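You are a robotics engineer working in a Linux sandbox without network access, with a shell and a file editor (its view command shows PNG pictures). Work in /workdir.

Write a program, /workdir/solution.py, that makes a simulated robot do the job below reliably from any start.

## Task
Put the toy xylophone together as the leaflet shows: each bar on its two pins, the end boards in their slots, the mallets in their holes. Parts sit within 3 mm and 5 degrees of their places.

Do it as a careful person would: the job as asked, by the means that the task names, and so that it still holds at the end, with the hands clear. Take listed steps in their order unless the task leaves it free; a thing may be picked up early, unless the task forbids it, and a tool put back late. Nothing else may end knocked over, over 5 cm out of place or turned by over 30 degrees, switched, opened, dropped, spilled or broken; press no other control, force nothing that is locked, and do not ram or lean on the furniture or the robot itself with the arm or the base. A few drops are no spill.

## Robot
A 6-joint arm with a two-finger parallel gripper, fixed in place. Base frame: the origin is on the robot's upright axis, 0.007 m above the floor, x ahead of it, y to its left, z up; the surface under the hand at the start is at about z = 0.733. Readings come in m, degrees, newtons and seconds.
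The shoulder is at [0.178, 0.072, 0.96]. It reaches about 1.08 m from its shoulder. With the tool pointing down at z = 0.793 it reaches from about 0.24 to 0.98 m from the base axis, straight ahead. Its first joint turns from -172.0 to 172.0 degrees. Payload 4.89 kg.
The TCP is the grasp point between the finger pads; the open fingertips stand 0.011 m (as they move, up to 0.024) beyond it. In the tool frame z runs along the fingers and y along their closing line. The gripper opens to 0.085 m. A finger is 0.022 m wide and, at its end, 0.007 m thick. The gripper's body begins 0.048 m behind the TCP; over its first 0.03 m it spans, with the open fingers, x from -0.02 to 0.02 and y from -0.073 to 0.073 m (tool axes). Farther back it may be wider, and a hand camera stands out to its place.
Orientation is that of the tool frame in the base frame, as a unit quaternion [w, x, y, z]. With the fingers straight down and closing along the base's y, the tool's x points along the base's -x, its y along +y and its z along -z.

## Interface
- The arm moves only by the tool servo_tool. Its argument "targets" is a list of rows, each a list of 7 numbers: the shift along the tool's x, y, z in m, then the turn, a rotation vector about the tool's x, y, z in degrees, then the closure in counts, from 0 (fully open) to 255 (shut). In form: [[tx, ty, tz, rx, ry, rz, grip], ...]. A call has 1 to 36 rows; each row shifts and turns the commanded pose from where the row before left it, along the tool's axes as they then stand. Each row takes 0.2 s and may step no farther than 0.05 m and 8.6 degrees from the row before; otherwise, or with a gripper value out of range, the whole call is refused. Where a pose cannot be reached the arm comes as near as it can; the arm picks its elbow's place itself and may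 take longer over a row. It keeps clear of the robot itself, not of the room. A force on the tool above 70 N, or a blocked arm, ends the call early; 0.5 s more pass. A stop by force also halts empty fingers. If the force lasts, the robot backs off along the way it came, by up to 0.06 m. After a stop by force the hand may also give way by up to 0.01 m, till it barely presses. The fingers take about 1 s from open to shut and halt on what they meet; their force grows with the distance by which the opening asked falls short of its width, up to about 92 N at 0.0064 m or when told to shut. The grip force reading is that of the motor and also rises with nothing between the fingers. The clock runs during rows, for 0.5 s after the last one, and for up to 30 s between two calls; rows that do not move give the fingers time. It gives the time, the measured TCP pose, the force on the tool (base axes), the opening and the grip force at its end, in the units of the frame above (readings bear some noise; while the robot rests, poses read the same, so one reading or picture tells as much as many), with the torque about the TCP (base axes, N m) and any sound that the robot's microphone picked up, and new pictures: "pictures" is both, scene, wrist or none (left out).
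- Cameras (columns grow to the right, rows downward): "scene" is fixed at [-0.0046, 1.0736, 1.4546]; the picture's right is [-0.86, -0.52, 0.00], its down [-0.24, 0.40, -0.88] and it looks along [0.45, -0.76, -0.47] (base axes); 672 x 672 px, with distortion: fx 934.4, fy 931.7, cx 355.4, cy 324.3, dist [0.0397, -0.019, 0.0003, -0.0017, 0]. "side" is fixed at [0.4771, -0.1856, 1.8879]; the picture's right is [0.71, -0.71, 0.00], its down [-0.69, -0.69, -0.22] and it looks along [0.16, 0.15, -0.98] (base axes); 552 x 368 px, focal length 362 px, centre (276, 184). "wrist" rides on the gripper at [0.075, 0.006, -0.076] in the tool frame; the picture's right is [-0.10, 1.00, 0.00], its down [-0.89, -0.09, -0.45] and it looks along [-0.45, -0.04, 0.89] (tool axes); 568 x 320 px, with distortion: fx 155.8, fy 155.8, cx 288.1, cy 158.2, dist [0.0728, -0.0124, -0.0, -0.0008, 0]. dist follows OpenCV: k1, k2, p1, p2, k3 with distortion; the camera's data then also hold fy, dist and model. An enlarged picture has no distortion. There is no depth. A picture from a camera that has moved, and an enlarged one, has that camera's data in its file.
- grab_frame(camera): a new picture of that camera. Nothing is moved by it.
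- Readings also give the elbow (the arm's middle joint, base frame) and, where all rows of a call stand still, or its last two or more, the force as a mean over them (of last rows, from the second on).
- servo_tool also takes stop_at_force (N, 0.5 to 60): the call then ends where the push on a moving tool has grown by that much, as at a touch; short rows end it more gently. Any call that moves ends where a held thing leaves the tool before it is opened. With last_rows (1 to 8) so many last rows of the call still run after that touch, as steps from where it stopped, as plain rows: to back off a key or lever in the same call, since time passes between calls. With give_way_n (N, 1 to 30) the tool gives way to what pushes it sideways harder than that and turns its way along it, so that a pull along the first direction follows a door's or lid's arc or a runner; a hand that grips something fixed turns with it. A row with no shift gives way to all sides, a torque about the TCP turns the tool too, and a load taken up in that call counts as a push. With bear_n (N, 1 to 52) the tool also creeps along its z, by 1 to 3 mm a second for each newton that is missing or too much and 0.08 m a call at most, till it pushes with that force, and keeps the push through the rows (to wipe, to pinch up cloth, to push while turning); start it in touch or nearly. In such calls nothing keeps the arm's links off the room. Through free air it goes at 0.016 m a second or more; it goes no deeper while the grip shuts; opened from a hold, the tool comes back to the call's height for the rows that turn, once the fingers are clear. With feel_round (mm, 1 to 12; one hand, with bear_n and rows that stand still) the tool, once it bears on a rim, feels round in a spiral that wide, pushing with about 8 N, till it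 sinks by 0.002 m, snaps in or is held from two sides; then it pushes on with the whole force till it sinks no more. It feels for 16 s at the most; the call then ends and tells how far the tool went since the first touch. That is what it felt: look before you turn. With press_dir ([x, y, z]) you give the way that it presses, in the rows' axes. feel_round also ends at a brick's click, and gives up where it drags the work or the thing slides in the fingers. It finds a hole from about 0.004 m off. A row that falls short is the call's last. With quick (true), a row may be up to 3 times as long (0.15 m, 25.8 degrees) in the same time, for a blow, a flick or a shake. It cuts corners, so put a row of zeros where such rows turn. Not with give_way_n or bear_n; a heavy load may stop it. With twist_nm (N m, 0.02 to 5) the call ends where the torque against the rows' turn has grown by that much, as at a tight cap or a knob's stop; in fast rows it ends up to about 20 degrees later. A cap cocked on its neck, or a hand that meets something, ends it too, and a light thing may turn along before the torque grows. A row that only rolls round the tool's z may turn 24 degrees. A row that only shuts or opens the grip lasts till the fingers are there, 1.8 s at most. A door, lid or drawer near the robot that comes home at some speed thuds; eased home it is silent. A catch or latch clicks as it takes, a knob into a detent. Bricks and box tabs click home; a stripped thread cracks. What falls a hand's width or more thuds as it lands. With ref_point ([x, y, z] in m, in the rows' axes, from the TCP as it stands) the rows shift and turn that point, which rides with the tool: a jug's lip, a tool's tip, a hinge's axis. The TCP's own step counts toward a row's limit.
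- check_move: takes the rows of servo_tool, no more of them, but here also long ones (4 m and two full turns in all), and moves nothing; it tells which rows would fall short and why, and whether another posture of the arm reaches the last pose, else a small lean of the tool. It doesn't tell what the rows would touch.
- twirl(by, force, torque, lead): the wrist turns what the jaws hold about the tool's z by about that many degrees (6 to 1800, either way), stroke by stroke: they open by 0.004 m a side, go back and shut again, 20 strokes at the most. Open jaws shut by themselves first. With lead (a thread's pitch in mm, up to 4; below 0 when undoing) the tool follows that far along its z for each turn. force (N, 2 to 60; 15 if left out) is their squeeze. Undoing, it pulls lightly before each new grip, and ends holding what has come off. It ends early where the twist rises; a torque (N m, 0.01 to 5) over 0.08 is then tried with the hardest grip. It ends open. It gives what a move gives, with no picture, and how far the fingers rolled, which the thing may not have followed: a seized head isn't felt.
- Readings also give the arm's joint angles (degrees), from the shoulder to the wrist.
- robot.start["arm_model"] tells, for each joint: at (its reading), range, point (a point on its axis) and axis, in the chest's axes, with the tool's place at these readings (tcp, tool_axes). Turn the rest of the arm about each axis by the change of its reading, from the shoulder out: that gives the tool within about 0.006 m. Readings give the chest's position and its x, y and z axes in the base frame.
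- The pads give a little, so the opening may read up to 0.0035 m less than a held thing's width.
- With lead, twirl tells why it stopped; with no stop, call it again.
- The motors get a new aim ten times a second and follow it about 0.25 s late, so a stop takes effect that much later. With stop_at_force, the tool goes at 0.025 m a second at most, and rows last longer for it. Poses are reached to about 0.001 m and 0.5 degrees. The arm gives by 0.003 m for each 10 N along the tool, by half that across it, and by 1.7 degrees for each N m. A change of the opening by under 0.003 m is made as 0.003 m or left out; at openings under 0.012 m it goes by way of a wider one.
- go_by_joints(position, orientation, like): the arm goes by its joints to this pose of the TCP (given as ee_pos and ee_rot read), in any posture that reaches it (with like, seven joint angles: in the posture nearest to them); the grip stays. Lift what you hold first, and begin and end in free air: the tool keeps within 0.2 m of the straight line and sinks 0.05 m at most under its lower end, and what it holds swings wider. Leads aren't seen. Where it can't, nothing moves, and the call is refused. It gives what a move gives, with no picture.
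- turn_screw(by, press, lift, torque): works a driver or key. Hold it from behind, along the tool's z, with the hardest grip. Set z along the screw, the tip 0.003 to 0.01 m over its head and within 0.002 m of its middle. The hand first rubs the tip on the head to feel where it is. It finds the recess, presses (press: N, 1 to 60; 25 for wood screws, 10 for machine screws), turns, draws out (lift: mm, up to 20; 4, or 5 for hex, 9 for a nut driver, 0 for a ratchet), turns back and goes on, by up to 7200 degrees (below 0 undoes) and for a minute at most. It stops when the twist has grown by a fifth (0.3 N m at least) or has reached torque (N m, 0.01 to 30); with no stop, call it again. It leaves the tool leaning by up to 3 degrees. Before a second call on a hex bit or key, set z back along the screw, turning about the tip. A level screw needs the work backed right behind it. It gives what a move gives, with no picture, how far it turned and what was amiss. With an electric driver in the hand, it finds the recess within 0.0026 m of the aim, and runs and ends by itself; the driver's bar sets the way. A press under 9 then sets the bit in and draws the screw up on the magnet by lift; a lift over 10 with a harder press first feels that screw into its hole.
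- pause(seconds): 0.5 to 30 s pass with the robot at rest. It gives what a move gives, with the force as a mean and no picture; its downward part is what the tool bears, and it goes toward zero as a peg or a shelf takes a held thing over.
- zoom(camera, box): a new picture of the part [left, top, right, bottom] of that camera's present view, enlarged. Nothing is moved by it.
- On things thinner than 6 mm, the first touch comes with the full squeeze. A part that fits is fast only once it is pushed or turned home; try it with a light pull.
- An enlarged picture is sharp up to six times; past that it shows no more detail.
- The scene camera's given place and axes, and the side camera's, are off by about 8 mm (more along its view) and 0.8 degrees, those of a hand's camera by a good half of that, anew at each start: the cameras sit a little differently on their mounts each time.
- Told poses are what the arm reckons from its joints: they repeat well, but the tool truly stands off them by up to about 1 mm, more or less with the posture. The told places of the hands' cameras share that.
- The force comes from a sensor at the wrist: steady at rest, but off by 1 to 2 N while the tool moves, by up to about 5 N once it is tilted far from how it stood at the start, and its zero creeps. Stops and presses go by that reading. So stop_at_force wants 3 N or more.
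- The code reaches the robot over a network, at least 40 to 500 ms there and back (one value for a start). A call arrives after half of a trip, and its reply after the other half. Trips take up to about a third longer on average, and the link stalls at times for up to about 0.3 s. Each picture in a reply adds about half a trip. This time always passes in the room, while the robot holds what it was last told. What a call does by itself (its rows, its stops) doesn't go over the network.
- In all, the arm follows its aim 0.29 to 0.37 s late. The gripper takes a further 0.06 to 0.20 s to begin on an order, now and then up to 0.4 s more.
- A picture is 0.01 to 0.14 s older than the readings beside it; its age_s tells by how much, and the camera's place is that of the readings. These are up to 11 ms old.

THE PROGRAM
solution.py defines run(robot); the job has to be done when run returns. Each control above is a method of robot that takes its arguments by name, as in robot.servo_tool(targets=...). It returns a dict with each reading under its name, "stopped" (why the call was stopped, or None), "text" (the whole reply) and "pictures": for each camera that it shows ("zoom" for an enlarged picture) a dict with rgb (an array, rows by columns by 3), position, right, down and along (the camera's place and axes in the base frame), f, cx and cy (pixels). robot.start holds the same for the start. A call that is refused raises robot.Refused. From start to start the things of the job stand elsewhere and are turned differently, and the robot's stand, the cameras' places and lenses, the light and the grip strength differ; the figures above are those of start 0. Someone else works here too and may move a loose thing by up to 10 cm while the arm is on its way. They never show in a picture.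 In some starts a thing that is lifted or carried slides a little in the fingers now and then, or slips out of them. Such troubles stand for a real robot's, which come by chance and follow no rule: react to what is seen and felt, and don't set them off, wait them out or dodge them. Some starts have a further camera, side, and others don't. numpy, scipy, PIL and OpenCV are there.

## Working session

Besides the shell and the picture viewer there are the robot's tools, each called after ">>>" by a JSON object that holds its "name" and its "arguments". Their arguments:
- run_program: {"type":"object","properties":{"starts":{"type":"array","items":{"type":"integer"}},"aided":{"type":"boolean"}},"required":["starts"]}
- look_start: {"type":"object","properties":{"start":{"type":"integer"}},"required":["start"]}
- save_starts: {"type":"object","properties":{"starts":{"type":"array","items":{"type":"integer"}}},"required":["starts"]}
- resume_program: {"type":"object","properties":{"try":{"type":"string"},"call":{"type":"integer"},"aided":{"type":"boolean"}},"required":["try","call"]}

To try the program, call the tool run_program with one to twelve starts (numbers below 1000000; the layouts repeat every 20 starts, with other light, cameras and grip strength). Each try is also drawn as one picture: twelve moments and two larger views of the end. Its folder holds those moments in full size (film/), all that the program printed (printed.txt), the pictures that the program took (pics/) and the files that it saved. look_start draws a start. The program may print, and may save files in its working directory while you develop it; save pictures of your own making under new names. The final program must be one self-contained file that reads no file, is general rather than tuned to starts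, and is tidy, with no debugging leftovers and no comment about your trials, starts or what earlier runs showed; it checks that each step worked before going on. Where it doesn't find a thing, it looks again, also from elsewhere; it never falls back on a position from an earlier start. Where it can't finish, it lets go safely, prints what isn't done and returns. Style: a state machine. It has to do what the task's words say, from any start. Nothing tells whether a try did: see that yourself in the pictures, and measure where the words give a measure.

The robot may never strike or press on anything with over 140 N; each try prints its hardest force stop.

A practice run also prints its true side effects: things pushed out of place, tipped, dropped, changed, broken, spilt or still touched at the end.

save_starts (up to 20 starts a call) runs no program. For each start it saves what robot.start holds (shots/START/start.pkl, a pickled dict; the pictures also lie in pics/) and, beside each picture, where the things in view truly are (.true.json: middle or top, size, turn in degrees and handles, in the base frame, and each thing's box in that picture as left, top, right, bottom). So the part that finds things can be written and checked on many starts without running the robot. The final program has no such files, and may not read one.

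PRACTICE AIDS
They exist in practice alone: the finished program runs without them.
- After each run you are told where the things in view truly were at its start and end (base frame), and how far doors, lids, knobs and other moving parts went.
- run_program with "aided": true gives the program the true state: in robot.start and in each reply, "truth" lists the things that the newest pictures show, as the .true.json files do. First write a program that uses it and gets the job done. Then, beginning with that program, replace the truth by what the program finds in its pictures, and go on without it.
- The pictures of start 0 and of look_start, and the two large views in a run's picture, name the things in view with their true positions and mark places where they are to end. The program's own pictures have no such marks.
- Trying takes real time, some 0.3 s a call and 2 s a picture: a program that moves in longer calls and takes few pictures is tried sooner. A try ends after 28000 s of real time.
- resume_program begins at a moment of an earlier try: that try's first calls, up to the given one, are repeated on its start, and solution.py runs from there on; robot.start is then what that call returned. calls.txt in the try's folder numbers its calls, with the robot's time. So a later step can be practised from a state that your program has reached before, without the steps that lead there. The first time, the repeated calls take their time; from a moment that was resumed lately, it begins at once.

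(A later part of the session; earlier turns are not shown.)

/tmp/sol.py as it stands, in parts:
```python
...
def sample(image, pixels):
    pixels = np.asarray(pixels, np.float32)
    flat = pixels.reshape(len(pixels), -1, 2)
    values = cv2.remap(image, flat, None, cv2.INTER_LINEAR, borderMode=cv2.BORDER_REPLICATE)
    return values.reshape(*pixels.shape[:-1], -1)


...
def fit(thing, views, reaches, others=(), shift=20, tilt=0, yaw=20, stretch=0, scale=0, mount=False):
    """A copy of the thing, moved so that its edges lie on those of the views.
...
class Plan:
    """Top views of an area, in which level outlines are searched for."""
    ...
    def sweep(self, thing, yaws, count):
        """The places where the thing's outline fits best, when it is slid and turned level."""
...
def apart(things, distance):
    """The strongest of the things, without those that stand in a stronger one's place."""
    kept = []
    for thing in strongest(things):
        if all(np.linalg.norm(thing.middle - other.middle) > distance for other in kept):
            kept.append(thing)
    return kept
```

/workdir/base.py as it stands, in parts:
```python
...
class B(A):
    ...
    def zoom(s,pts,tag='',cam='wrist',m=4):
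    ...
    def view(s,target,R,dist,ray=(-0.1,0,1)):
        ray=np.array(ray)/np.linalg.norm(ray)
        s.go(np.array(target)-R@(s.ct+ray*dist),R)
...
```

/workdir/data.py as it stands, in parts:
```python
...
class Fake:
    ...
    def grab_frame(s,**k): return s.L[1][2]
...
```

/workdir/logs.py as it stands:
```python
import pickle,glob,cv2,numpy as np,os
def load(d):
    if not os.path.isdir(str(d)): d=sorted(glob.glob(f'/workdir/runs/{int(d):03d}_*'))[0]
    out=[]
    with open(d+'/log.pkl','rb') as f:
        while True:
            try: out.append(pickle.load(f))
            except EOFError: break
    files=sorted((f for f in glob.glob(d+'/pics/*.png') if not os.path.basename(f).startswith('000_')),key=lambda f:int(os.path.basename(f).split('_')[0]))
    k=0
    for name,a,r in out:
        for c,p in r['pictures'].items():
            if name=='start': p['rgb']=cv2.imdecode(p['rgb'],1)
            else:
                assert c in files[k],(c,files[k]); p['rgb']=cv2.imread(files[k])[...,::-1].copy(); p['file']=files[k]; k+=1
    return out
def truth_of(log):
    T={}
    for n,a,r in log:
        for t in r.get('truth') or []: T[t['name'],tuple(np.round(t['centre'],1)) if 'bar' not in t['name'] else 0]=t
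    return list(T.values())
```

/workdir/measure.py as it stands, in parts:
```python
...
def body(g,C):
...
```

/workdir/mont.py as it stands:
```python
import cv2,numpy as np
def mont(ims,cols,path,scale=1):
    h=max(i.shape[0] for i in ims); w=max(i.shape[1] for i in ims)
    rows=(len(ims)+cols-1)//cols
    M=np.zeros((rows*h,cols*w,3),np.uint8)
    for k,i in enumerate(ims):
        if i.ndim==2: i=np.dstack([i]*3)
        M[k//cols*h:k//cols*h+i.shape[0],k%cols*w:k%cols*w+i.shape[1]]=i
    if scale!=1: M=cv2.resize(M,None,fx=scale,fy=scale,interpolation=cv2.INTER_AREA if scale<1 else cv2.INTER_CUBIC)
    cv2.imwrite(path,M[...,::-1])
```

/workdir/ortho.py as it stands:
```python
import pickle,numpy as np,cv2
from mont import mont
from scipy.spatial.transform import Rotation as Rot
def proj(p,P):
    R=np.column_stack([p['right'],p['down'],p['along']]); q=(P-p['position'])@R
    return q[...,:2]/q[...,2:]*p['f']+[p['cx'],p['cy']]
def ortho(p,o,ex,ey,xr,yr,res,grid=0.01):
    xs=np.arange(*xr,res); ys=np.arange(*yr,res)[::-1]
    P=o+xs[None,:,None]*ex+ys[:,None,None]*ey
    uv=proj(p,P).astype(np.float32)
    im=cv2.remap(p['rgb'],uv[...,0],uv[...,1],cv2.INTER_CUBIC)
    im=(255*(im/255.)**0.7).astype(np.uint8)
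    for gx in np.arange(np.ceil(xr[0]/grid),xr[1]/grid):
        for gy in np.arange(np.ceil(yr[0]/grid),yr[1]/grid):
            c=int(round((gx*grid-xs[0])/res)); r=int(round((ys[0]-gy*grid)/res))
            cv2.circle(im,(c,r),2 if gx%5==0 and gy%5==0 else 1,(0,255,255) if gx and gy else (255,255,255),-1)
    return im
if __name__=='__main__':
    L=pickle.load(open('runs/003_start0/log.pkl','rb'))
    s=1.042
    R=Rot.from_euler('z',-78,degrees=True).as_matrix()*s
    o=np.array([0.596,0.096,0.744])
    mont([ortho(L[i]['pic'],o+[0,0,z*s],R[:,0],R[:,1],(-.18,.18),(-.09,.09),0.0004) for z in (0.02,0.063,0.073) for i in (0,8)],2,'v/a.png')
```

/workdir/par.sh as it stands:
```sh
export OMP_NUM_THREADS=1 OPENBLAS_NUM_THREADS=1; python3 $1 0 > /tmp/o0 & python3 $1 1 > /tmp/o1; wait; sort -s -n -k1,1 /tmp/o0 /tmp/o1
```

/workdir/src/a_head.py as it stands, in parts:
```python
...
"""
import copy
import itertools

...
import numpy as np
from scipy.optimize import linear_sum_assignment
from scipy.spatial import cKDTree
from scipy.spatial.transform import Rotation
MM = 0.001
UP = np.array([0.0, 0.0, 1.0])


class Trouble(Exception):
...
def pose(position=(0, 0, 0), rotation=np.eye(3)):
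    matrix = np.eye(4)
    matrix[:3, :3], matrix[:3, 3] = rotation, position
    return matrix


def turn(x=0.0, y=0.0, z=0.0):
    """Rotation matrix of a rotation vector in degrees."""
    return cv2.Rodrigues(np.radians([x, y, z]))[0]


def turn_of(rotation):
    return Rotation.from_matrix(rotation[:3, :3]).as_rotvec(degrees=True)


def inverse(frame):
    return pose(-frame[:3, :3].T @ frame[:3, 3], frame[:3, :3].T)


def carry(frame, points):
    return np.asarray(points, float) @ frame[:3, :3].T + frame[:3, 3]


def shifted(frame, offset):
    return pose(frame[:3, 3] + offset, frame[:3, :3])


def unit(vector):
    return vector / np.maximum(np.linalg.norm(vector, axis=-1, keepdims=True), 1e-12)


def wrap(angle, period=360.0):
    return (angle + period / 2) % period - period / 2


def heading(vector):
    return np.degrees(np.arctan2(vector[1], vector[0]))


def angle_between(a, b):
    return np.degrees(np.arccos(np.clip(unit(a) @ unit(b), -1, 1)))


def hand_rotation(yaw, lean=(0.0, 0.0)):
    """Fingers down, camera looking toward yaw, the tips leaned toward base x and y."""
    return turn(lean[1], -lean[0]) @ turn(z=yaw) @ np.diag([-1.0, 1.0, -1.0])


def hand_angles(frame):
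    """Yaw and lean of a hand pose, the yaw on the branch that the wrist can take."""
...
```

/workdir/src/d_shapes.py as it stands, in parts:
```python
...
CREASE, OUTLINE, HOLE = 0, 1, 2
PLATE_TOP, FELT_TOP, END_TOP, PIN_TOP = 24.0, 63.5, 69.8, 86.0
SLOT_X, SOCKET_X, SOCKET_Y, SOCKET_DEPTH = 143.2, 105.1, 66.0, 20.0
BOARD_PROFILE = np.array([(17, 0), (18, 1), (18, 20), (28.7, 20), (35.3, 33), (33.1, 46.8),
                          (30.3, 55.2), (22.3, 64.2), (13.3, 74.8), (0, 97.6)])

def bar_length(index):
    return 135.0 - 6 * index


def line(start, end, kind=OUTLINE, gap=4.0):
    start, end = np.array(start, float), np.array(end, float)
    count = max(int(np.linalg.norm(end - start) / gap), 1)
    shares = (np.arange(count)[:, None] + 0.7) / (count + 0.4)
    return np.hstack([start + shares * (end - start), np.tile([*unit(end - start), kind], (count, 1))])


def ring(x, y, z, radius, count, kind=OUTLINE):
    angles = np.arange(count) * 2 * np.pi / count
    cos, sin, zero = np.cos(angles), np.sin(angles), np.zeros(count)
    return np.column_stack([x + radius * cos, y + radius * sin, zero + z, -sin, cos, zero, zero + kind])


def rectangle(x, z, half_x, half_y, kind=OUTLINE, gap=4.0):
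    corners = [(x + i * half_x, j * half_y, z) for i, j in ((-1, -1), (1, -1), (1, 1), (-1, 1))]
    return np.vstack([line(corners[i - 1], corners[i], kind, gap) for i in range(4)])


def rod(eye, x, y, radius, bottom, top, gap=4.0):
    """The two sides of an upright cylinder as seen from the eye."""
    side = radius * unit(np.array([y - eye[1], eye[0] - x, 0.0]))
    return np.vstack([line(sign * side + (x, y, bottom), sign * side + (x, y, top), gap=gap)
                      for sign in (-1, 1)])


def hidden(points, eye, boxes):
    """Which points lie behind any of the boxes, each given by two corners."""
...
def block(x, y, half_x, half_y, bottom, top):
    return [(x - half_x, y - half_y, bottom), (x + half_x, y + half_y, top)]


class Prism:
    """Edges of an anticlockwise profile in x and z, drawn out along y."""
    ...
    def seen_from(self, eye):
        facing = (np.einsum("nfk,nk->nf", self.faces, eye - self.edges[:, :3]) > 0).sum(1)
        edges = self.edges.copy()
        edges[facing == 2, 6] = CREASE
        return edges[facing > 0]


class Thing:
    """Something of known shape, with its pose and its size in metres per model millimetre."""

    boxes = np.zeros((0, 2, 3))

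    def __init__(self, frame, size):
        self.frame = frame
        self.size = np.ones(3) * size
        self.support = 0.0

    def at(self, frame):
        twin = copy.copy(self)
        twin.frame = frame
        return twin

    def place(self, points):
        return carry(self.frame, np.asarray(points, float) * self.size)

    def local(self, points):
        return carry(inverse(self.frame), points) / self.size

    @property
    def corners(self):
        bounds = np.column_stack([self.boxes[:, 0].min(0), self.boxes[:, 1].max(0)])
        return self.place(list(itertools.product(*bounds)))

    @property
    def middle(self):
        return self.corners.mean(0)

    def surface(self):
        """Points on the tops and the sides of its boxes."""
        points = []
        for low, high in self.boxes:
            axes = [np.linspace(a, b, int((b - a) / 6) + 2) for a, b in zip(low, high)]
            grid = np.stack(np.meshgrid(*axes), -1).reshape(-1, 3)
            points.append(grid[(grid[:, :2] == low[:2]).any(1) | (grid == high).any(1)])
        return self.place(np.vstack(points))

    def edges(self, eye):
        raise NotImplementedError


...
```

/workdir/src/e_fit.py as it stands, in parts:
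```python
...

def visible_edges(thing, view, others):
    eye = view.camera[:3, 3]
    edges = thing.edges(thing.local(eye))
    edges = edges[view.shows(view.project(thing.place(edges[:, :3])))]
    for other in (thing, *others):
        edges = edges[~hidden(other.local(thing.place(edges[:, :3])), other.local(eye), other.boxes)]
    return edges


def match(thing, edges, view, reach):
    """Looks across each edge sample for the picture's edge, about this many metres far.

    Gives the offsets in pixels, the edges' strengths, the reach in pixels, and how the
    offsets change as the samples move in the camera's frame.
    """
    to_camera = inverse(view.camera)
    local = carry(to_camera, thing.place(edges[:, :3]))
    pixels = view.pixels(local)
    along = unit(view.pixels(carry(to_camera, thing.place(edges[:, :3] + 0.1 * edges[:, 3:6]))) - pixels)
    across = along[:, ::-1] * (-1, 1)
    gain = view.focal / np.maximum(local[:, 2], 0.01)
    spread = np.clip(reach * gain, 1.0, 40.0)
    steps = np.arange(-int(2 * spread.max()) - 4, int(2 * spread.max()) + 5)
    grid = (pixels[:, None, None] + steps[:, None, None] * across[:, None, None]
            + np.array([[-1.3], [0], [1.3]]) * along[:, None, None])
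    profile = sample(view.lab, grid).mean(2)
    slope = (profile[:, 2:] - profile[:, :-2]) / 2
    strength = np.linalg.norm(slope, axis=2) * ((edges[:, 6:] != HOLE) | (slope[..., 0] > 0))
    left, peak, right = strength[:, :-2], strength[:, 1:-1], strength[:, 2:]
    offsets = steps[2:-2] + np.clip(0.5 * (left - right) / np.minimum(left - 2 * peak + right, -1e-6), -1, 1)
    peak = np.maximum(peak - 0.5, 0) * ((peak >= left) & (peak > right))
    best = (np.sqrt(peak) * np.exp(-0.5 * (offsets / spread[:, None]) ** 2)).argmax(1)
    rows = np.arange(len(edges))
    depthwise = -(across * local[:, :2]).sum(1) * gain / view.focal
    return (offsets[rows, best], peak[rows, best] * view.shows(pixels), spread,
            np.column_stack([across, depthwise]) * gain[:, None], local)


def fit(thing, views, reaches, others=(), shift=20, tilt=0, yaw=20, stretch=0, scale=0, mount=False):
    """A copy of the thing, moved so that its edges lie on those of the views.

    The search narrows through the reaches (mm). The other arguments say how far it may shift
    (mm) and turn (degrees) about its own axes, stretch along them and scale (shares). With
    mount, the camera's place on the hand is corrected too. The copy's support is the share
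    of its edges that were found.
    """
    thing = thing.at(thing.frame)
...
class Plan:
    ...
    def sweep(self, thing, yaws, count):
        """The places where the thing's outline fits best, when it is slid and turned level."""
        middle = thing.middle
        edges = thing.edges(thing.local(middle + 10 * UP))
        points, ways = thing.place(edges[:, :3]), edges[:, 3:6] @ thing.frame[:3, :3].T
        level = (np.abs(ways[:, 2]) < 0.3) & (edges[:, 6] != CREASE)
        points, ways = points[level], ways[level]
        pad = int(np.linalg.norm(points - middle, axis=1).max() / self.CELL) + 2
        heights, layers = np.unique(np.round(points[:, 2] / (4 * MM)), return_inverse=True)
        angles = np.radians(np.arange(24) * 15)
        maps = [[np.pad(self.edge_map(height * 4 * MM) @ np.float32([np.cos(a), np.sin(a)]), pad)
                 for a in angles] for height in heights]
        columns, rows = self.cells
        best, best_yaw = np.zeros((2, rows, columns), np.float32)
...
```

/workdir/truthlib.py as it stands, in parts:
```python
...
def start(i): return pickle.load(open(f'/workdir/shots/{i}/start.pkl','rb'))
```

```bash
cd /workdir && python3 - <<'E'
p='src/a_head.py'; s=open(p).read()
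s=s.replace("import copy\n","import collections\nimport copy\nimport enum\n").replace("from scipy.optimize import linear_sum_assignment\n","")
s=s.replace("UP = np.array([0.0, 0.0, 1.0])\n","UP = np.array([0.0, 0.0, 1.0])\nFINGERS_DOWN = np.diag([-1.0, 1.0, -1.0])\n")
s=s.replace("turn(z=yaw) @ np.diag([-1.0, 1.0, -1.0])","turn(z=yaw) @ FINGERS_DOWN")
s+='''

def between(start, goal, step):
    """Hand poses on the straight way to the goal, at most a step and a small turn apart."""
    way = goal[:3, 3] - start[:3, 3]
    first, last = hand_angles(start), hand_angles(goal)
    count = int(max(np.linalg.norm(way) / step, np.abs(last - first).sum() / 7)) + 1
    poses = []
    for share in np.arange(1, count + 1) / count:
        yaw, *lean = first + share * (last - first)
        poses.append(pose(start[:3, 3] + share * way, hand_rotation(yaw, lean)))
    return poses
'''
open(p,'w').write(s)
E
cat > src/b_arm.py <<'E'


# ------------------------------------------------------------------ the arm

FULL_OPENING = 0.0853
STILL = [0.0] * 6


def finger_reach(opening):
    """How far the fingertips stand beyond the TCP; they swing on 57 mm links."""
    return -0.0332 + np.sqrt(0.0571 ** 2 - (opening / 2 - 0.0058) ** 2)


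def wrist_roll(hand):
    return abs(hand_angles(hand)[0] - heading(hand[:3, 3]) + 12)


def reachable(hand):
    """Whether the arm's links and joints take this hand pose with a little to spare."""
    wrist = hand[:3, 3] - 0.242 * hand[:3, 2] - (0.06, 0.0, 0.96)
    radius = np.hypot(*wrist[:2])
    if radius < 0.27:
        return False
    sideways = turn(z=heading(wrist) - np.degrees(np.arcsin(0.134 / radius)))[:, 1]
    stretch = wrist - 0.134 * sideways - 0.1 * unit(np.cross(hand[:3, 2], sideways))
    return np.linalg.norm(stretch) < 0.806 and wrist_roll(hand) < 160


def leaned_out(hand, angle):
    """The hand pose turned about the TCP so that the fingers point farther from the robot."""
    x, y = angle * unit(hand[:2, 3])
    return pose(hand[:3, 3], turn(y, -x) @ hand[:3, :3])


def within_reach(hand):
    return next(filter(reachable, (leaned_out(hand, angle) for angle in range(0, 40, 2))), hand)


class Arm:
    """Moves the hand through absolute poses and keeps the latest readings."""

    def __init__(self, robot):
        self.robot = robot
        self.reading = robot.start
        self.aim = self.hand
        self.closure = 0

    @property
    def hand(self):
        w, x, y, z = self.reading["ee_rot"]
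        return pose(self.reading["ee_pos"], Rotation.from_quat([x, y, z, w]).as_matrix())

    @property
    def opening(self):
        return self.reading["grip_width"]

    @property
    def gripping(self):
        return self.opening > FULL_OPENING * (1 - self.closure / 255) + 1.5 * MM

    def send(self, rows, **options):
        """Runs rows; tells whether the hand got to their end."""
        targets = [[*map(float, row), self.closure] for row in rows]
        self.reading = self.robot.servo_tool(targets=targets, **options)
        for row in rows:
            self.aim = self.aim @ pose(row[:3], turn(*row[3:]))
        hand = self.hand
        offset, twist = self.aim[:3, 3] - hand[:3, 3], turn_of(self.aim @ inverse(hand))
        if self.reading["stopped"] or np.linalg.norm(offset) > 8 * MM or np.linalg.norm(twist) > 3:
            self.aim = hand
            return False
        # The motors take their aim in coarse steps: the true aim lies this near the hand.
        self.aim = pose(hand[:3, 3] + np.clip(offset, -0.7 * MM, 0.7 * MM),
                        turn(*np.clip(twist, -0.35, 0.35)) @ hand[:3, :3])
        return True

    def move(self, *goals, step=0.035, **options):
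        """Goes through the goals on straight lines; tells whether it got there."""
        poses = [self.aim]
        for goal in goals:
            poses += between(poses[-1], goal, step)
        steps = [inverse(a) @ b for a, b in zip(poses, poses[1:])]
        rows = [[*s[:3, 3], *turn_of(s)] for s in steps] + [STILL] * 2
        return all(self.send(rows[i:i + 36], **options) for i in range(0, len(rows), 36))

    def feel(self, goal, force, step=2 * MM):
        """Creeps toward the goal; tells whether it got there without touching anything."""
        return self.move(goal, step=step, stop_at_force=force)

    def rise(self, height, step=0.012):
        return self.move(within_reach(shifted(self.aim, height * UP)), step=step)

    def settle(self, goal, point):
        """Brings a point of the tool frame over its place at the goal, as near as the motors can."""
        for tolerance in (0.4, 0.5, 0.55, 0.6, 0.7, 0.8):
            error = (carry(goal, point) - carry(self.hand, point)) * (1, 1, 0)
            if np.linalg.norm(error) < tolerance * MM:
                return
            self.move(shifted(self.aim, 0.7 * error))

    def set_opening(self, opening):
        self.closure = int(np.clip(round(255 * (1 - opening / FULL_OPENING)), 0, 255))
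        self.send([STILL] * 3)
E
cat > src/c_eye.py <<'E'


# ------------------------------------------------------------------ the cameras

def camera_pose(picture):
    axes = np.column_stack([picture["right"], picture["down"], picture["along"]])
    return pose(picture["position"], Rotation.from_matrix(axes).as_matrix())


class View:
    """An enlarged picture, which is free of distortion."""

    def __init__(self, eye, picture):
        self.eye = eye
        self.fingers = Fingers(eye.arm.hand, eye.arm.opening, eye.arm.opening)
        self.rgb = np.asarray(picture["rgb"], np.uint8)
        self.told = camera_pose(picture)
        self.focal = picture["f"]
        self.centre = np.array([picture["cx"], picture["cy"]]) - 0.5
        self.size = np.array(self.rgb.shape[1::-1])
        lab = cv2.cvtColor(self.rgb.astype(np.float32) / 255, cv2.COLOR_RGB2Lab)
        self.lab = cv2.GaussianBlur(lab, (0, 0), 0.7)

    @property
    def camera(self):
        return self.told @ self.eye.correction

    def pixels(self, local):
        return local[..., :2] / np.maximum(local[..., 2:], 0.01) * self.focal + self.centre

    def project(self, points):
        return self.pixels(carry(inverse(self.camera), points))

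    def frames(self, pixels):
        return np.all((pixels > 3) & (pixels < self.size - 4), axis=-1)

    def shows(self, points, things=()):
        """Which points are in the picture and hidden neither by the things nor by the fingers."""
        clear = self.frames(self.project(points))
        for thing in (self.fingers, *things):
            clear[clear] = ~hidden(thing.local(points[clear]), thing.local(self.camera[:3, 3]), thing.boxes)
        return clear

    def rays(self, pixels):
        plane = (np.reshape(pixels, (-1, 2)) - self.centre) / self.focal
        return unit(np.insert(plane, 2, 1, axis=1)) @ self.camera[:3, :3].T


class Eye:
    """A camera that takes views, with the measured correction of its told place."""

    def __init__(self, arm, name):
        self.arm, self.name = arm, name
        self.lens = arm.robot.grab_frame(camera=name)["pictures"][name]
        self.told_mount = inverse(self.carrier) @ camera_pose(self.lens)
        self.correction = np.eye(4)

    @property
    def carrier(self):
        return self.arm.hand if self.name == "wrist" else np.eye(4)

    @property
    def mount(self):
        return self.told_mount @ self.correction

    def look(self, points):
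        """A view that takes in these points, as far as the camera sees them."""
        lens = self.lens
        local = carry(inverse(self.carrier @ self.mount), points)
        plane = np.clip(local[:, :2] / np.maximum(local[:, 2:], 0.01), [-1.4, -1.0], [1.4, 1.0])
        k1, k2 = lens.get("dist", (0, 0))[:2]
        radius = np.minimum((plane ** 2).sum(1, keepdims=True), 2.0)
        pixels = plane * (1 + k1 * radius + k2 * radius ** 2) * lens["f"] + [lens["cx"], lens["cy"]]
        size = np.array(lens["rgb"].shape[1::-1])
        low, high = np.clip([pixels.min(0) - 2, pixels.max(0) + 2], 0, size)
        half = np.maximum(high - low, size / 6) / 2
        middle = np.clip((low + high) / 2, half, size - half)
        box = [int(round(value)) for value in (*(middle - half), *(middle + half))]
        return View(self, self.arm.robot.zoom(camera=self.name, box=box)["pictures"]["zoom"])

    def look_ahead(self):
        """A wide view of all that lies in front of the fingers."""
        return self.look(carry(self.carrier, self.mount[:3, 3] + np.array([[0.16, 0, 1], [-0.75, 0, 1]])))
E
python3 - <<'E'
p='/workdir/src/d_shapes.py'; s=open(p).read()
i=s.index("class Thing:")
s=s[:i]+'''class Thing:
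    """Something of known shape, with its pose and its size in metres per model millimetre."""

    boxes = np.zeros((0, 2, 3))
    level_edges = np.zeros((0, 7))

    def __init__(self, frame, size):
        self.frame = frame
        self.size = np.ones(3) * size
        self.support = 0.0

    def at(self, frame):
        twin = copy.copy(self)
        twin.frame = frame
        return twin

    def place(self, points):
        return carry(self.frame, np.asarray(points, float) * self.size)

    def local(self, points):
        return (points - self.frame[:3, 3]) @ self.frame[:3, :3] / self.size

    def corners(self, margin=0):
        low, high = self.boxes[:, 0].min(0) - margin, self.boxes[:, 1].max(0) + margin
        return self.place(list(itertools.product(*zip(low, high))))

    @property
    def middle(self):
        return self.corners().mean(0)

    def surface(self):
        """Points on the tops and the sides of its boxes."""
        points = []
        for low, high in self.boxes:
            gap = np.clip((high - low).min() / 3, 3, 8)
            axes = [np.linspace(a, b, int((b - a) / gap) + 2) for a, b in zip(low, high)]
            grid = np.stack(np.meshgrid(*axes), -1).reshape(-1, 3)
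            points.append(grid[(grid[:, :2] == low[:2]).any(1) | (grid == high).any(1)])
        return self.place(np.vstack(points))

    def edges(self, eye):
        """Its edge samples as seen from a point in its own frame."""
        return self.level_edges


class Fingers(Thing):
    """The room that the fingers and their links take as they close from an opening to a width."""

    def __init__(self, frame, opening, width):
        super().__init__(frame, MM)
        outer, inner, tip = opening / 2 / MM, width / 2 / MM, finger_reach(width) / MM
        finger = [(11, inner, outer + 7.5, tip - 9, tip), (12, inner, outer + 15, tip - 40, tip - 8),
                  (20, inner, outer + 32, tip - 58, tip - 38), (20, 0, outer / 2 + 51, tip - 75, tip - 56),
                  (20, 0, 72, -95, tip - 72)]
        self.boxes = np.array([[(-x, y0, z0), (x, y1, z1)] for x, near, far, z0, z1 in finger
                               for y0, y1 in ((near, far), (-far, -near))])


class Palm(Thing):
    """The gripper's housing and the camera on it."""

    boxes = np.array([block(0, 0, 42, 46, -170, -62), block(76, 0, 36, 34, -125, -64),
                      block(-50, 0, 12, 25, -130, -75)])


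class Body(Thing):
    """The sound box; its x axis runs toward the narrow end."""

    pins = [((i - 3.5) * 30, side * 0.28 * bar_length(i)) for i in range(8) for side in (-1, 1)]
    boxes = np.array(
        [block(0, 0, 130, 80, 0, PLATE_TOP)]
        + [block(x, 0, 21.5, 39 - 0.056 * x, PLATE_TOP, FELT_TOP) for x in np.arange(-2.5, 3) * 43]
        + [block(x, 0, 15, half, 46, END_TOP) for x, half in ((-SLOT_X, 45.6), (SLOT_X, 29.8))]
        + [block(x, y, 2, 2, FELT_TOP, PIN_TOP) for x, y in pins])
    level_edges = np.vstack(
        [rectangle(0, PLATE_TOP, 130, 80, gap=7)]
        + [rectangle(x, END_TOP, 14.9, half) for x, half in ((-SLOT_X, 45.6), (SLOT_X, 29.8))]
        + [rectangle(x, END_TOP, 4.6, 18.75, HOLE, 3) for x in (-SLOT_X, SLOT_X)]
        + [ring(SOCKET_X, y, PLATE_TOP, 5.45, 16, HOLE) for y in (-SOCKET_Y, SOCKET_Y)]
        + [line((-120, side * 38.6 + edge, FELT_TOP), (120, side * 25.2 + edge, FELT_TOP), gap=7)
           for side in (-1, 1) for edge in (-4.9, 4.9)])

    def edges(self, eye):
        pins = [rod(eye, x, y, 1.9, FELT_TOP, PIN_TOP - 4, 6) for x, y in self.pins]
        return np.vstack([self.level_edges] + pins)


class Mat(Thing):
    """The felt board under the kit; its edges are those of the felt, inside a light rim."""

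    boxes = np.array([block(0, 0, 400, 134, -MAT_THICKNESS / MM, 0)])
    level_edges = rectangle(0, 0, 394, 128, HOLE, 10)


class Holder(Thing):
    """The block in which an end board and a mallet are supplied."""

    boxes = np.array([block(0, 0, 60, 30, 0, 25)])
    level_edges = rectangle(0, 25, 60, 30)


Grip = collections.namedtuple("Grip", "point axis width depth spare cost")
Grip.__doc__ = "The pads close along the axis and reach a depth below the point, less by the spare at most."


class Part(Thing):
    """A thing that goes to its home, a point in the body's frame, from straight above."""

    name = ""
    hue = None                  # Lab hue of its paint, or None for black
    paint = []                  # points that show the paint
    grips = []
    rests = []                  # the ways in which it stands or lies, as rotation vectors
    symmetry = (90, 270)        # its headings at home, against the body
    entry = 20.0                # how far it slides into its place
    drop = 0.0                  # how far short of its place it may be let go

    def __init__(self, size, home):
        super().__init__(np.eye(4), size)
        self.home = home
        self.known = self.seated = False

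    def homes(self, body):
        return [pose(body.place(self.home), body.frame[:3, :3] @ turn(z=yaw)) for yaw in self.symmetry]

    def misfit(self, body):
        """How far its foot or its middle is from its place, and by how many degrees it is turned."""
        home = self.at(self.homes(body)[0])
        offsets = [self.middle - home.middle, self.frame[:3, 3] - home.frame[:3, 3]]
        twist = abs(wrap(angle_between(self.frame[:3, 0], home.frame[:3, 0]), 180))
        tilt = angle_between(self.frame[:3, 2], UP)
        return np.linalg.norm(offsets, axis=1).max(), max(tilt, twist * (len(self.symmetry) == 2))

    def resting(self, rest, spot, yaw=0.0):
        """The part with its middle over a spot of a level surface."""
        turned = self.at(pose(rotation=turn(z=yaw) @ turn(*rest)))
        foot = [*turned.middle[:2], turned.surface()[:, 2].min()]
        return self.at(shifted(turned.frame, np.subtract(spot, foot)))


class Bar(Part):
    rests = [(0, 0, 0), (90, 0, 0)]
    entry = PIN_TOP - FELT_TOP
    drop = 14.0

    def __init__(self, size, index):
        super().__init__(size, ((index - 3.5) * 30, 0, FELT_TOP + 6))
        colour, self.hue = BAR_COLOURS[index]
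        self.name = f"{colour} bar"
        half = bar_length(index) / 2
        self.boxes = np.array([block(0, 0, half, 12, -6, 6)])
        self.prism = Prism([(-half, -5.9), (half, -5.9), (half, 5.9), (-half, 5.9)], 12, 4)
        self.holes = {side: np.vstack([ring(x * 0.56 * half, 0, 6 * side, 2.65, 14, HOLE) for x in (-1, 1)])
                      for side in (-1, 1)}
        self.paint = [(x * half, y, 3) for x in (-0.8, -0.3, 0, 0.3, 0.8) for y in (-4, 4)]
        self.grips = [Grip((x, 0, 0), axis, width, depth, 5, abs(x) / 16)
                      for x in range(-56, 57, 8) if abs(x) < half - 8
                      for axis, width, depth in (((0, 1, 0), 24, 3.5), ((0, 0, 1), 12, -3))]

    def edges(self, eye):
        holes = [edges for side, edges in self.holes.items() if side * unit(eye)[2] > 0.3]
        return np.vstack([self.prism.seen_from(eye)] + holes)


class Board(Part):
    name = "end board"
    hue = 80
    prism = Prism(np.vstack([BOARD_PROFILE, BOARD_PROFILE[-2::-1] * (-1, 1)]), 4, 3)
    boxes = np.array([block(0, 0, half, 4, bottom, top) for half, bottom, top in (
        (18, 0, 69), (29, 20, 56), (34, 29, 46), (24, 20, 62), (11, 20, 78), (6, 20, 87), (2, 20, 97))])
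    paint = [(x, 0, z) for x in (-15, 0, 15) for z in (35, 45, 55)]
    grips = [Grip((0, 0, 72), (0, 1, 0), 8, 4, 8, 0), Grip((0, 0, 41), (1, 0, 0), 70, 3.5, 2, 2)]
    rests = [(0, 0, 0), (90, 0, 0)]

    def edges(self, eye):
        return self.prism.seen_from(eye)


class Mallet(Part):
    name = "mallet"
    boxes = np.array([block(0, 0, 4.5, 4.5, 0, 117), block(0, 0, 9.3, 9.3, 115, 131),
                      block(0, 0, 12.6, 5, 115, 131), block(0, 0, 5, 12.6, 115, 131)])
    paint = [(x, y, 123) for x in (-5, 0, 5) for y in (-5, 0, 5)]
    grips = [Grip((0, 0, 122), turn(z=yaw)[:, 0], 26, 10, 5, 0) for yaw in range(0, 180, 15)]
    rests = [(0, 0, 0), (86, 0, 0)]
    symmetry = range(0, 360, 15)

    def edges(self, eye):
        rims = []
        for z, radius, outward in ((129.3, 12.6, 1), (114.8, 12.6, -1), (0.5, 4.6, -1)):
            rim = ring(0, 0, z, radius, 28)
            far_side = outward * (eye[2] - z) > 0
            rims.append(rim[(rim[:, :2] @ eye[:2] < radius ** 2) == far_side])
        return np.vstack([rod(eye, 0, 0, 5, 1, 114), rod(eye, 0, 0, 13, 116, 128)] + rims)
'''
s=s.replace("SLOT_X, SOCKET_X, SOCKET_Y, SOCKET_DEPTH = 143.2, 105.1, 66.0, 20.0\n",'''SLOT_X, SOCKET_X, SOCKET_Y = 143.2, 105.1, 66.0
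MAT_THICKNESS = 10.7 * MM
BAR_COLOURS = [("red", 28), ("orange", 53), ("yellow", 85), ("green", 139),
               ("teal", 197), ("blue", 287), ("purple", 310), ("pink", 356)]
''')
s=s.replace("(28.7, 20), (35.3, 33), (33.1, 46.8),\n                          (30.3, 55.2), (22.3, 64.2), (13.3, 74.8), (0, 97.6)])","(28.7, 20), (35.3, 33), (33.1, 46.8),\n                          (30.3, 55.2), (22.3, 64.2), (13.3, 74.8), (0, 97.6)])")
open(p,'w').write(s)

p='/workdir/src/e_fit.py'; s=open(p).read()
i=s.index("def visible_edges"); j=s.index("def match")
s=s[:i]+'''def visible_edges(thing, view, others):
    edges = thing.edges(thing.local(view.camera[:3, 3]))
    return edges[view.shows(thing.place(edges[:, :3]), (thing, *others))]


'''+s[j:]
s=s.replace("view.shows(pixels)","view.frames(pixels)").replace("mount=False","mount=0")
s=s.replace("(np.abs(ways[:, 2]) < 0.3)","(np.abs(ways[:, 2]) < 0.7)")
open(p,'w').write(s)
E
cat measure2.py | head -60
```

```text
from measure import *
from ortho import ortho
L=pickle.load(open('runs/003_start0/log.pkl','rb'))
g=pickle.load(open('g0.pkl','rb'))
pics=[l['pic'] for l in L[:32]]; ks=[i//4 for i in range(32)]
s=1.046; k=s/g['s']
R=np.column_stack([pics[0]['right'],pics[0]['down'],pics[0]['along']]); tgt=R.T@(np.array([596,96,789])-pics[0]['position']*1e3)
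t=tgt+(np.array([g['tx'],g['ty'],g['tz']])-tgt)*k
g.update(tx=t[0],ty=t[1],tz=t[2],s=s,z=789+(g['z']-789)*k,du=-.5,dv=-.5,df=0)
vs={f'v{k}{a}':.5 for k in range(8) for a in 'xyz'}
fit(pics[::2],ks[::2],g,body,{**dict(x=10,y=10,z=10,yaw=5,rx=1,ry=1,rz=1,tx=5,ty=5,tz=5),**vs},[3,2,1,1])
pickle.dump(g,open('g1.pkl','wb'))
cal={k:g[k] for k in 'rx ry rz tx ty tz du dv s'.split()}
def bar(g,C):
    E=np.vstack([rect(0,0,6,g['hw'],g['hl'],6,24),circ(0,g['hy'],6,g['hr'],20,1),circ(0,-g['hy'],6,g['hr'],20,1),rect(0,0,g['lo'],g['hw'],g['hl'],6,24)])
    return E,~hidden(E[:,:3],C,[((-11.5,-g['hl']+.5,-5),(11.5,g['hl']-.5,5.5))])
for c,yaw,Ln in (([546,323,750],90,111),([718,220,750],-27,117),([574,-98,750],72,105)):
    h={**g,**dict(x=c[0],y=c[1],z=c[2]-1,yaw=yaw,hw=12,hl=Ln/2,hy=.28*Ln,hr=3.2,lo=-6,pitch=0,roll=0)}
    fit(pics,ks,h,bar,dict(x=5,y=5,z=5,yaw=3),[4,3,2,2])
    fit(pics,ks,h,bar,dict(x=5,y=5,z=5,yaw=3,hw=1,hl=1,hy=1,hr=1,lo=1,pitch=2,roll=2),[2,1,1,1])
def cyl(C,r,z0,z1,n):
    nn=np.array([-C[1],C[0],0]); nn/=np.linalg.norm(nn)
    return np.vstack([seg(e*nn*r+[0,0,z0],e*nn*r+[0,0,z1],n) for e in(-1,1)])
def mallet(g,C):
    top=circ(0,0,g['zt'],g['rt'],32); bot=circ(0,0,g['zh'],g['rt'],32)
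    E=np.vstack([cyl(C,g['r'],24,108,20),cyl(C,g['R'],118,128,5),top[top[:,:2]@C[:2]<0],bot[bot[:,:2]@C[:2]>0]])
    return E,~hidden(E[:,:3],C,[((-9,-9,117),(9,9,129))])
p2=[l['pic'] for l in L[32:40]]; k2=[10+i//2 for i in range(8)]
h={**cal,**dict(x=659,y=347,z=748,yaw=0,r=4.7,R=13,zt=131.5,zh=115,rt=12.5,pitch=0,roll=0)}
fit(p2,k2,h,mallet,dict(x=5,y=5,z=5),[8,6,4,3,2,2])
fit(p2,k2,h,mallet,dict(x=5,y=5,z=5,r=1,R=1,zh=2,rt=1,pitch=2,roll=2),[4,3,2,2,1,1])
ims=[draw(p2[i],h,mallet,k2[i],1) for i in (1,3,7)]
def fixed(p):
    R,C=cam(p,g); return {**p,'right':R[:,0],'down':R[:,1],'along':R[:,2],'position':C/1e3,'cx':p['cx']-.5,'cy':p['cy']-.5}
Ro=Rot.from_euler('z',81,degrees=True).as_matrix()*s
ims.append(ortho(fixed(p2[2]),np.array([.671,.420,.749])+Ro[:,0]*.004,Ro[:,1],Ro[:,2],(-.05,.05),(-.005,.105),0.0002))
ims.append(ortho(L[43]['pic'],np.array([.671,.420,.749+.12])+Ro[:,0]*.004,Ro[:,1],Ro[:,2],(-.06,.05),(-.015,.115),0.0002))
Ro=Rot.from_euler('z',g['yaw'],degrees=True).as_matrix()*s
o=np.array([g['x'],g['y'],g['z']])/1e3
ims.append(ortho(fixed(pics[7]),o-Ro[:,1]*.080,Ro[:,0],Ro[:,2],(.04,.15),(-.015,.095),0.0002))
mont(ims[3:]+ims[:3],3,'v/a.png')
```

```bash
cd /workdir && cat > src/f_find.py <<'E'


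# ------------------------------------------------------------------ finding things in views

AREA = (0.25, -0.8), (1.15, 0.72)
SURE, LIKELY = 0.75, 0.58        # supports of a fitted shape


def showing(views, thing):
    return [view for view in views if view.frames(view.project(thing.middle))]


def strongest(things):
    return sorted(things, key=lambda thing: -thing.support)


def distance(thing, other):
    return np.linalg.norm(thing.middle - other.middle)


def plan_around(views, thing, radius):
    return Plan(showing(views, thing), thing.middle - radius, thing.middle + radius)


def find_body(views):
    """Sweeps for the body, then tries heights and scales; corrects the camera's mount with it."""
    plan, eye = Plan(views, *AREA), views[0].eye
    rough = strongest(guess for size in (0.94, 1.0, 1.06) for height in (0.74, 0.76)
                      for guess in plan.sweep(Body(pose(height * UP), size * MM), range(0, 360, 4), 1))[0]
    plan, trials = plan_around(views, rough, 0.22), []
    for size, rise in itertools.product((0.93, 0.98, 1.03, 1.08), (-0.024, -0.012, 0, 0.012, 0.024)):
        for guess in plan.sweep(Body(shifted(rough.frame, rise * UP), size * MM), (-2, 0, 2, 180), 1):
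            eye.correction = np.eye(4)
            trials.append((fit(guess, plan.views, (6, 4, 3, 2, 1), scale=0.03, mount=1), eye.correction))
    body, eye.correction = max(trials, key=lambda trial: trial[0].support)
    return body


def find_camera(view, body, others):
    """Corrects a fixed camera's place by the body in its view; tells whether that worked."""
    eye, trials = view.eye, []
    for swing in sorted(itertools.product(np.arange(-7, 8) * 0.4, repeat=2), key=np.linalg.norm):
        eye.correction = pose(rotation=turn(*swing))
        seen = fit(body, [view], (6, 4, 3, 2, 1, 0.6), others, shift=0, yaw=0, mount=3)
        trials.append((seen.support, eye.correction))
        if seen.support > SURE:
            break
    best, eye.correction = max(trials, key=lambda trial: trial[0])
    return best > 0.5


def find_mat(views, body):
    """Sweeps for the mat under the body: first for its width and heading, then for its length."""
    plan, mat = plan_around(views, body, 0.5), Mat(body.frame, MM)
    for axis, step, yaws in ((1, 0.03, range(-30, 31)), (0, 0.01, (-0.5, 0, 0.5))):
        sizes = [np.where(np.arange(3) == axis, share * MM, mat.size) for share in np.arange(0.91, 1.1, step)]
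        mat = strongest(guess for size in sizes for guess in plan.sweep(Mat(mat.frame, size), yaws, 1))[0]
    within = Mat(mat.frame, mat.size * (0.99, 0.97, 1))
    return fit(within, views, (5, 3, 2, 1), [body], shift=(20, 20, 0), stretch=(0.05, 0.05, 0))


def painted(part, views, others):
    """Whether the views show the part's paint where the part is supposed to be."""
    points, votes = part.place(part.paint), [False]
    for view in views:
        light, *tint = sample(view.lab, view.project(points))[view.shows(points, others)].T
        if part.hue is None:
            votes += list((light < 35) & (np.hypot(*tint) < 12))
        else:
            votes += list((np.hypot(*tint) > 9) & (np.abs(wrap(heading(tint) - part.hue)) < 42))
    return np.mean(votes) > 0.5


def refine(part, views, others):
    """The part fitted freely; without support if its colour or its length belie it."""
    is_bar, trials = isinstance(part, Bar), []
    for roll in (0, 18, -18) if is_bar else (0,):
        guess = part.at(part.frame @ pose(rotation=turn(x=roll)))
        trials.append(fit(guess, views, (5, 3, 2, 1), others, tilt=20, stretch=(0.1 * is_bar, 0, 0)))
        if trials[-1].support > 0.85:
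            break
    best = strongest(trials)[0]
    found = fit(part.at(best.frame), views, (1, 0.6), others, tilt=20)
    found.support *= abs(best.size[0] / part.size[0] - 1) < 0.023 and painted(found, views, others)
    return found


def guesses_in_holders(part, plan, body):
    """Places where an end board or a mallet may stand, each with its holder."""
    holders = [holder for height in (0, -MAT_THICKNESS) for holder in plan.sweep(
        Holder(shifted(body.frame, height * UP), body.size), range(0, 180, 3), 10)]
    for holder in strongest(holders):
        holder = fit(holder, plan.views, (4, 3, 2, 1), [body], shift=(20, 20, 0))
        for side in (1, -1) if holder.support > 0.5 else ():
            foot = holder.place((side * (30 if isinstance(part, Board) else 40), 0, 5))
            yield part.at(pose(foot, holder.frame[:3, :3] @ turn(z=90))), holder


def guesses_lying(part, plan, body):
    """Places where the part may lie: on the table or the mat, or else on top of something."""
    for heights in (MAT_THICKNESS * np.array([-1, -0.5, 0]), np.arange(1, 11) * 0.009):
        for rest in part.rests:
            shapes = [part.resting(rest, body.frame[:3, 3] + height * UP) for height in heights]
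            yaws = range(0, 180 if isinstance(part, Bar) else 360, 4)
            guesses = strongest(guess for shape in shapes for guess in plan.sweep(shape, yaws, 20))
            for guess in itertools.islice((g for g in guesses if painted(g, plan.views, [body])), 10):
                yield guess, None


def find_part(part, plan, body, others):
    """The part where the views show it best, and the holder that it stands in, if any."""
    guesses = guesses_lying(part, plan, body)
    if not isinstance(part, Bar):
        guesses = itertools.chain(guesses_in_holders(part, plan, body), guesses)
    best, least = (None, None), LIKELY
    for guess, holder in guesses:
        found = refine(guess, showing(plan.views, guess), others + [holder] * bool(holder))
        if found.support > least and all(distance(found, other) > 0.008 for other in others):
            best, least = (found, holder), found.support
        if least > SURE:
            break
    return best


def triangulate(views):
    """Points in space at which the features of neighbouring views meet."""
    sift, points = cv2.SIFT_create(contrastThreshold=0.015), [np.zeros((0, 3))]
    features = [(view, *sift.detectAndCompute(view.rgb, None)) for view in views]
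    for (a, spots_a, looks_a), (b, spots_b, looks_b) in itertools.combinations(features, 2):
        base = b.camera[:3, 3] - a.camera[:3, 3]
        if 0.05 < np.linalg.norm(base) < 0.3 and min(len(spots_a), len(spots_b)) > 1:
            pairs = [first for first, second in cv2.BFMatcher().knnMatch(looks_a, looks_b, k=2)
                     if first.distance < 0.8 * second.distance]
            rays_a = a.rays([spots_a[pair.queryIdx].pt for pair in pairs])
            rays_b = b.rays([spots_b[pair.trainIdx].pt for pair in pairs])
            normals = np.cross(rays_a, rays_b)
            depths = (np.cross(base, rays_b) * normals).sum(1) / np.maximum((normals ** 2).sum(1), 1e-9)
            meet = (np.abs(unit(normals) @ base) < 1.5 * MM) & (depths > 0.15) & (depths < 1)
            points.append((a.camera[:3, 3] + rays_a * depths[:, None])[meet])
    return np.vstack(points)


def find_clutter(views, relief):
    """Whatever else stands on the table, such as the leaflet, as a set of columns."""
    points = triangulate(views)
    points = points[(points[:, 2] > relief.floor + 0.03) & (relief.widened(15).at(points) < relief.floor + 0.015)]
    points = np.unique(np.round(points / 0.004), axis=0) * 0.004
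    points = points[cKDTree(points).query_ball_point(points, 0.03, return_length=True) >= 4]
    clutter = Thing(pose(relief.floor * UP), MM)
    clutter.boxes = np.array([block(x, y, 0.13 * z, 0.13 * z, 0, 1.06 * z) for x, y, z in clutter.local(points)])
    return clutter
E
cat > src/g_plan.py <<'E'


# ------------------------------------------------------------------ planning the hand's poses

class Relief:
    """The heights of all that stands on the table, on a millimetre grid."""

    ORIGIN, SHAPE = np.array([0.1, -1.0]), np.array([1250, 1900])

    def __init__(self, floor, things):
        self.floor = floor
        self.heights = np.full(self.SHAPE, floor, np.float32)
        for thing in things:
            for low, high in thing.boxes:
                self.add(thing, low, high)

    def cells(self, points):
        return np.clip(np.round((points[..., :2] - self.ORIGIN) / MM).astype(int), 0, self.SHAPE - 1)

    def add(self, thing, low, high):
        """Raises the cells to where their vertical lines leave a box of the thing."""
        cells = self.cells(thing.place(list(itertools.product(*zip(low, high)))))
        window = tuple(map(slice, cells.min(0), cells.max(0) + 1))
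        feet = thing.local(np.insert(np.dstack(np.mgrid[window]) * MM + self.ORIGIN, 2, 0, axis=2))
        up = thing.frame[2, :3] / thing.size + 1e-9
        first, second = (low - feet) / up, (high - feet) / up
        enter, leave = np.minimum(first, second).max(2), np.maximum(first, second).min(2)
        self.heights[window] = np.maximum(self.heights[window], leave * (enter < leave))

    def widened(self, cells):
        twin = copy.copy(self)
        twin.heights = cv2.dilate(self.heights, cv2.getStructuringElement(cv2.MORPH_ELLIPSE, (2 * cells + 1,) * 2))
        return twin

    def at(self, points):
        return self.heights[tuple(self.cells(points).T)]

    def gap(self, points):
        """How far the points could sink before one of them touches."""
        return (points[:, 2] - self.at(points)).min()


@functools.lru_cache(maxsize=64)
def hand_points(opening, width):
    return np.vstack([Fingers(np.eye(4), opening, width).surface(), Palm(np.eye(4), MM).surface()])


def lean_of(hand):
    return angle_between(hand[:3, 2], -UP)


Grasp = collections.namedtuple("Grasp", "cost hand way grip width opening")
Release = collections.namedtuple("Release", "cost hand short")
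LET_GO = 7 * MM


class Planner:
    """Chooses hand poses for a part that are within reach and clear of all else."""

    def __init__(self, relief, body):
        self.body = body
        self.tight, self.roomy = relief.widened(1), relief.widened(4)

    def release(self, hold, width, places, drop):
        """The best way to bring a held part to one of the places, or short of it by the drop at most."""
        points, options = hand_points(width + LET_GO, width), []
        for place in places:
            hand = place @ inverse(hold)
            if lean_of(hand) < 56 and reachable(hand) and reachable(shifted(hand, 0.04 * UP)):
                short = max(1.2 * MM - self.tight.gap(carry(hand, points)), 0)
                cramped = self.roomy.gap(carry(hand, points)) + short < 0
                if short <= drop:
                    options.append(Release(lean_of(hand) / 30 + wrist_roll(hand) / 90 + cramped, hand, short))
        return min(options, key=lambda option: option.cost, default=None)

    @staticmethod
    def approaches(part, grips):
        """The hand in many attitudes on the grips, each with its way in; the plainest come first."""
        options = []
        for grip, side in itertools.product(grips, (1, -1)):
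            closing = side * part.frame[:3, :3] @ grip.axis
            slope, yaw = 90 - angle_between(closing, UP), heading(closing) - 90
            plain = grip.cost + abs(slope) / 20 + abs(wrap(yaw - heading(part.frame[:3, 3]))) / 120
            options += [(plain + abs(pitch) / 15 + abs(roll) / 4, grip, yaw, slope + roll, pitch)
                        for pitch in range(-48, 49, 6) for roll in range(-20, 21, 4) if abs(slope + roll) < 42]
        for cost, grip, yaw, roll, pitch in sorted(options, key=lambda option: option[0]):
            upright = turn(z=yaw) @ turn(x=roll)
            rotation = upright @ turn(y=pitch) @ FINGERS_DOWN
            corner = 11 * MM * np.array([pitch / 64, 0, -abs(np.sin(np.radians(pitch)))])
            tip = part.place(grip.point) - upright @ (corner + grip.depth * part.size[0] * UP)
            hand = pose(tip - finger_reach(grip.width * part.size[0]) * rotation[:, 2], rotation)
            if reachable(shifted(hand, 0.03 * UP)):
                yield cost, hand, -upright[:, 2], grip

    def grasp(self, part):
        """The best grasp, by far preferring one with which the part can be put in its place."""
        best, least = None, np.inf
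        for plain, hand, way, grip in self.approaches(part, part.grips):
            if plain >= least:
                break
            width = grip.width * part.size[0]
            for play, narrow in ((13 * MM, 0), (6 * MM, 1.5)):
                opening = min(width + play, FULL_OPENING)
                points = carry(hand, hand_points(opening, width))
                rise = max(0.8 * MM - self.tight.gap(points), 0)
                if rise > grip.spare * MM or self.tight.gap(points - 0.03 * way) < 0:
                    continue
                raised = shifted(hand, -rise / -way[2] * way)
                cost = plain + narrow + 0.6 * rise / MM + 2 * (self.roomy.gap(points) + rise < 0)
                if cost < least:
                    release = self.release(held_pose(part, raised, grip), width,
                                           part.homes(self.body), part.drop * part.size[0])
                    cost += release.cost if release else 12
                if cost < least:
                    best, least = Grasp(cost, raised, way, grip, width, opening), cost
        return best

    def touch(self, part):
        """The shut hand with its tips on top of the part's middle, or None."""
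        top = [*part.middle[:2], Relief(0, [part]).at(part.middle)]
        axes = [axis for axis in np.eye(3) if abs(part.frame[2, :3] @ axis) < 0.7]
        for _, hand, _, _ in self.approaches(part, [Grip(part.local(top), axis, 0, 0, 0, 0) for axis in axes]):
            if self.tight.gap(carry(hand, hand_points(0, 0))) > 0:
                return hand
        return None

    def slide(self, part):
        """The shortest free level shift after which the part can be grasped, or None."""
        inner = part.middle + 0.85 * (part.surface() - part.middle)
        ceiling = max(self.tight.at(inner).max(), self.tight.floor) + 2 * MM
        for length in (0.025, 0.05, 0.08, 0.11):
            options = []
            for yaw in range(0, 360, 30):
                shift = length * turn(z=yaw)[:, 0]
                if all(self.tight.at(inner + share * shift).max() < ceiling for share in np.linspace(0, 1.1, 12)):
                    grasp = self.grasp(part.at(shifted(part.frame, shift)))
                    options += [(grasp.cost, shift)] if grasp else []
            if options:
                return min(options, key=lambda option: option[0])[1]
        return None


def held_pose(part, hand, grip):
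    """The part's pose in the tool frame, once the pads have centred it and turned it to their plane."""
    hold = inverse(hand) @ part.frame
    point, axis = part.at(hold).place(grip.point), hold[:3, :3] @ grip.axis
    across = np.array([0.0, np.sign(axis[1]), 0.0])
    swing = turn(*unit(np.cross(axis, across)) * angle_between(axis, across))
    return pose(point * (1, 0, 1), swing) @ shifted(hold, -point)
E
sed -i 's/^import enum$/import enum\nimport functools/' src/a_head.py
python3 - <<'E'
p='/workdir/src/d_shapes.py'; s=open(p).read()
s=s.replace("""70, 3.5, 2, 2)]
    rests = [(0, 0, 0), (90, 0, 0)]""","""70, 3.5, 2, 2)]
    rests = [(90, 0, 0)]""").replace("rests = [(0, 0, 0), (86, 0, 0)]","rests = [(86, 0, 0)]").replace("the ways in which it stands or lies, as rotation vectors","the ways in which it lies, as rotation vectors")
open(p,'w').write(s)
E
cat > data.py <<'E'
import glob,types,numpy as np,cv2,sys,pickle,time,os
from logs import *
from mont import mont
np.set_printoptions(suppress=True,linewidth=200)
def module(parts=None):
    parts=parts or sorted(glob.glob('/workdir/src/[a-z]_*.py'))
    src=''.join(open(p).read() for p in parts); fn=f'/tmp/sol{os.getpid()}.py'
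    open(fn,'w').write(src); cv2.setNumThreads(1)
    m=types.ModuleType('sol'); sys.modules['sol']=m; exec(compile(src,fn,'exec'),m.__dict__); return m
RUNS=sorted(glob.glob('/workdir/runs/00[67]_*'),key=lambda d:int(d.split('start')[1])%20)
class Fake:
    def __init__(s,L): s.start=L[0][2]; s.L=L
    def grab_frame(s,camera):
        for n,a,r in s.L:
            if n=='grab_frame' and a['camera']==camera: return r
        return s.start
def views_of(S,L):
    arm=S.Arm(Fake(L)); eyes={c:S.Eye(arm,c) for c in ('wrist','scene')}; V=[]
    for k,(n,a,r) in enumerate(L):
        if 'ee_pos' in r: arm.reading=r
        if n=='zoom': V.append(S.View(eyes[a['camera']],r['pictures']['zoom'])); V[-1].call=k
    return eyes,V
def case(S,i):
    L=load(RUNS[i]); eyes,V=views_of(S,L)
    return eyes['wrist'],V,truth_of(L)
E
cat > t12.py <<'E'
from data import *
S=module(); MM=1e-3
for i in range(int(sys.argv[1]),20,2):
    eye,V,T=case(S,i); t0=time.time(); V=V[:16]
    f,sz,eye.correction=pickle.load(open(f'cal/cal{i}.pkl','rb')); b=S.Body(f,sz)
    mat=S.find_mat(V,b); plan=S.Plan(V,*S.AREA)
    parts=[S.Bar(sz,k) for k in range(8)]+[S.Board(sz,(x,0,S.END_TOP-20)) for x in (-S.SLOT_X,S.SLOT_X)]+[S.Mallet(sz,(S.SOCKET_X,y,4)) for y in (66,-66)]
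    H=[]; o=[]
    for p in parts[::-1]:
        q,h=S.find_part(p,plan,b,[b]+H+[x for x in parts if x.known])
        if q is None: o.append('MISS '+p.name); continue
        p.frame=q.frame; p.known=True
        if h: H=[x for x in H if S.distance(x,h)>.13]+[h]
        d=min(np.linalg.norm(p.middle-t['centre']) for t in T if p.name.split()[0]+' ' in t['name']+' ' and 'shirt' not in t['name'])
        if q.support<.8 or d>.0025: o.append('%s %.2f %.1f'%(p.name,q.support,d*1e3))
    print(i,o,'t %.1f'%(time.time()-t0))
    pickle.dump((b.frame,sz,mat.frame,mat.size,[h.frame for h in H],[p.frame for p in parts]),open(f'cal/scene{i}.pkl','wb'))
E
bash par.sh t12.py
```

```text
0 [] t 12.9
1 ['pink bar 0.78 0.9'] t 13.3
2 ['red bar 0.75 2.1'] t 12.9
3 [] t 13.0
4 [] t 13.5
5 [] t 13.6
6 [] t 13.3
7 ['mallet 0.89 2.9', 'end board 0.92 2.8', 'end board 0.92 3.1', 'orange bar 0.77 1.5'] t 13.0
8 [] t 12.5
9 [] t 12.5
10 [] t 13.4
11 ['mallet 0.78 0.3'] t 13.3
12 ['end board 0.90 2.7', 'pink bar 0.79 1.1'] t 14.0
13 [] t 13.8
14 [] t 14.5
15 [] t 14.5
16 [] t 14.8
17 ['teal bar 0.80 0.5'] t 15.0
18 [] t 14.2
19 [] t 14.7
```

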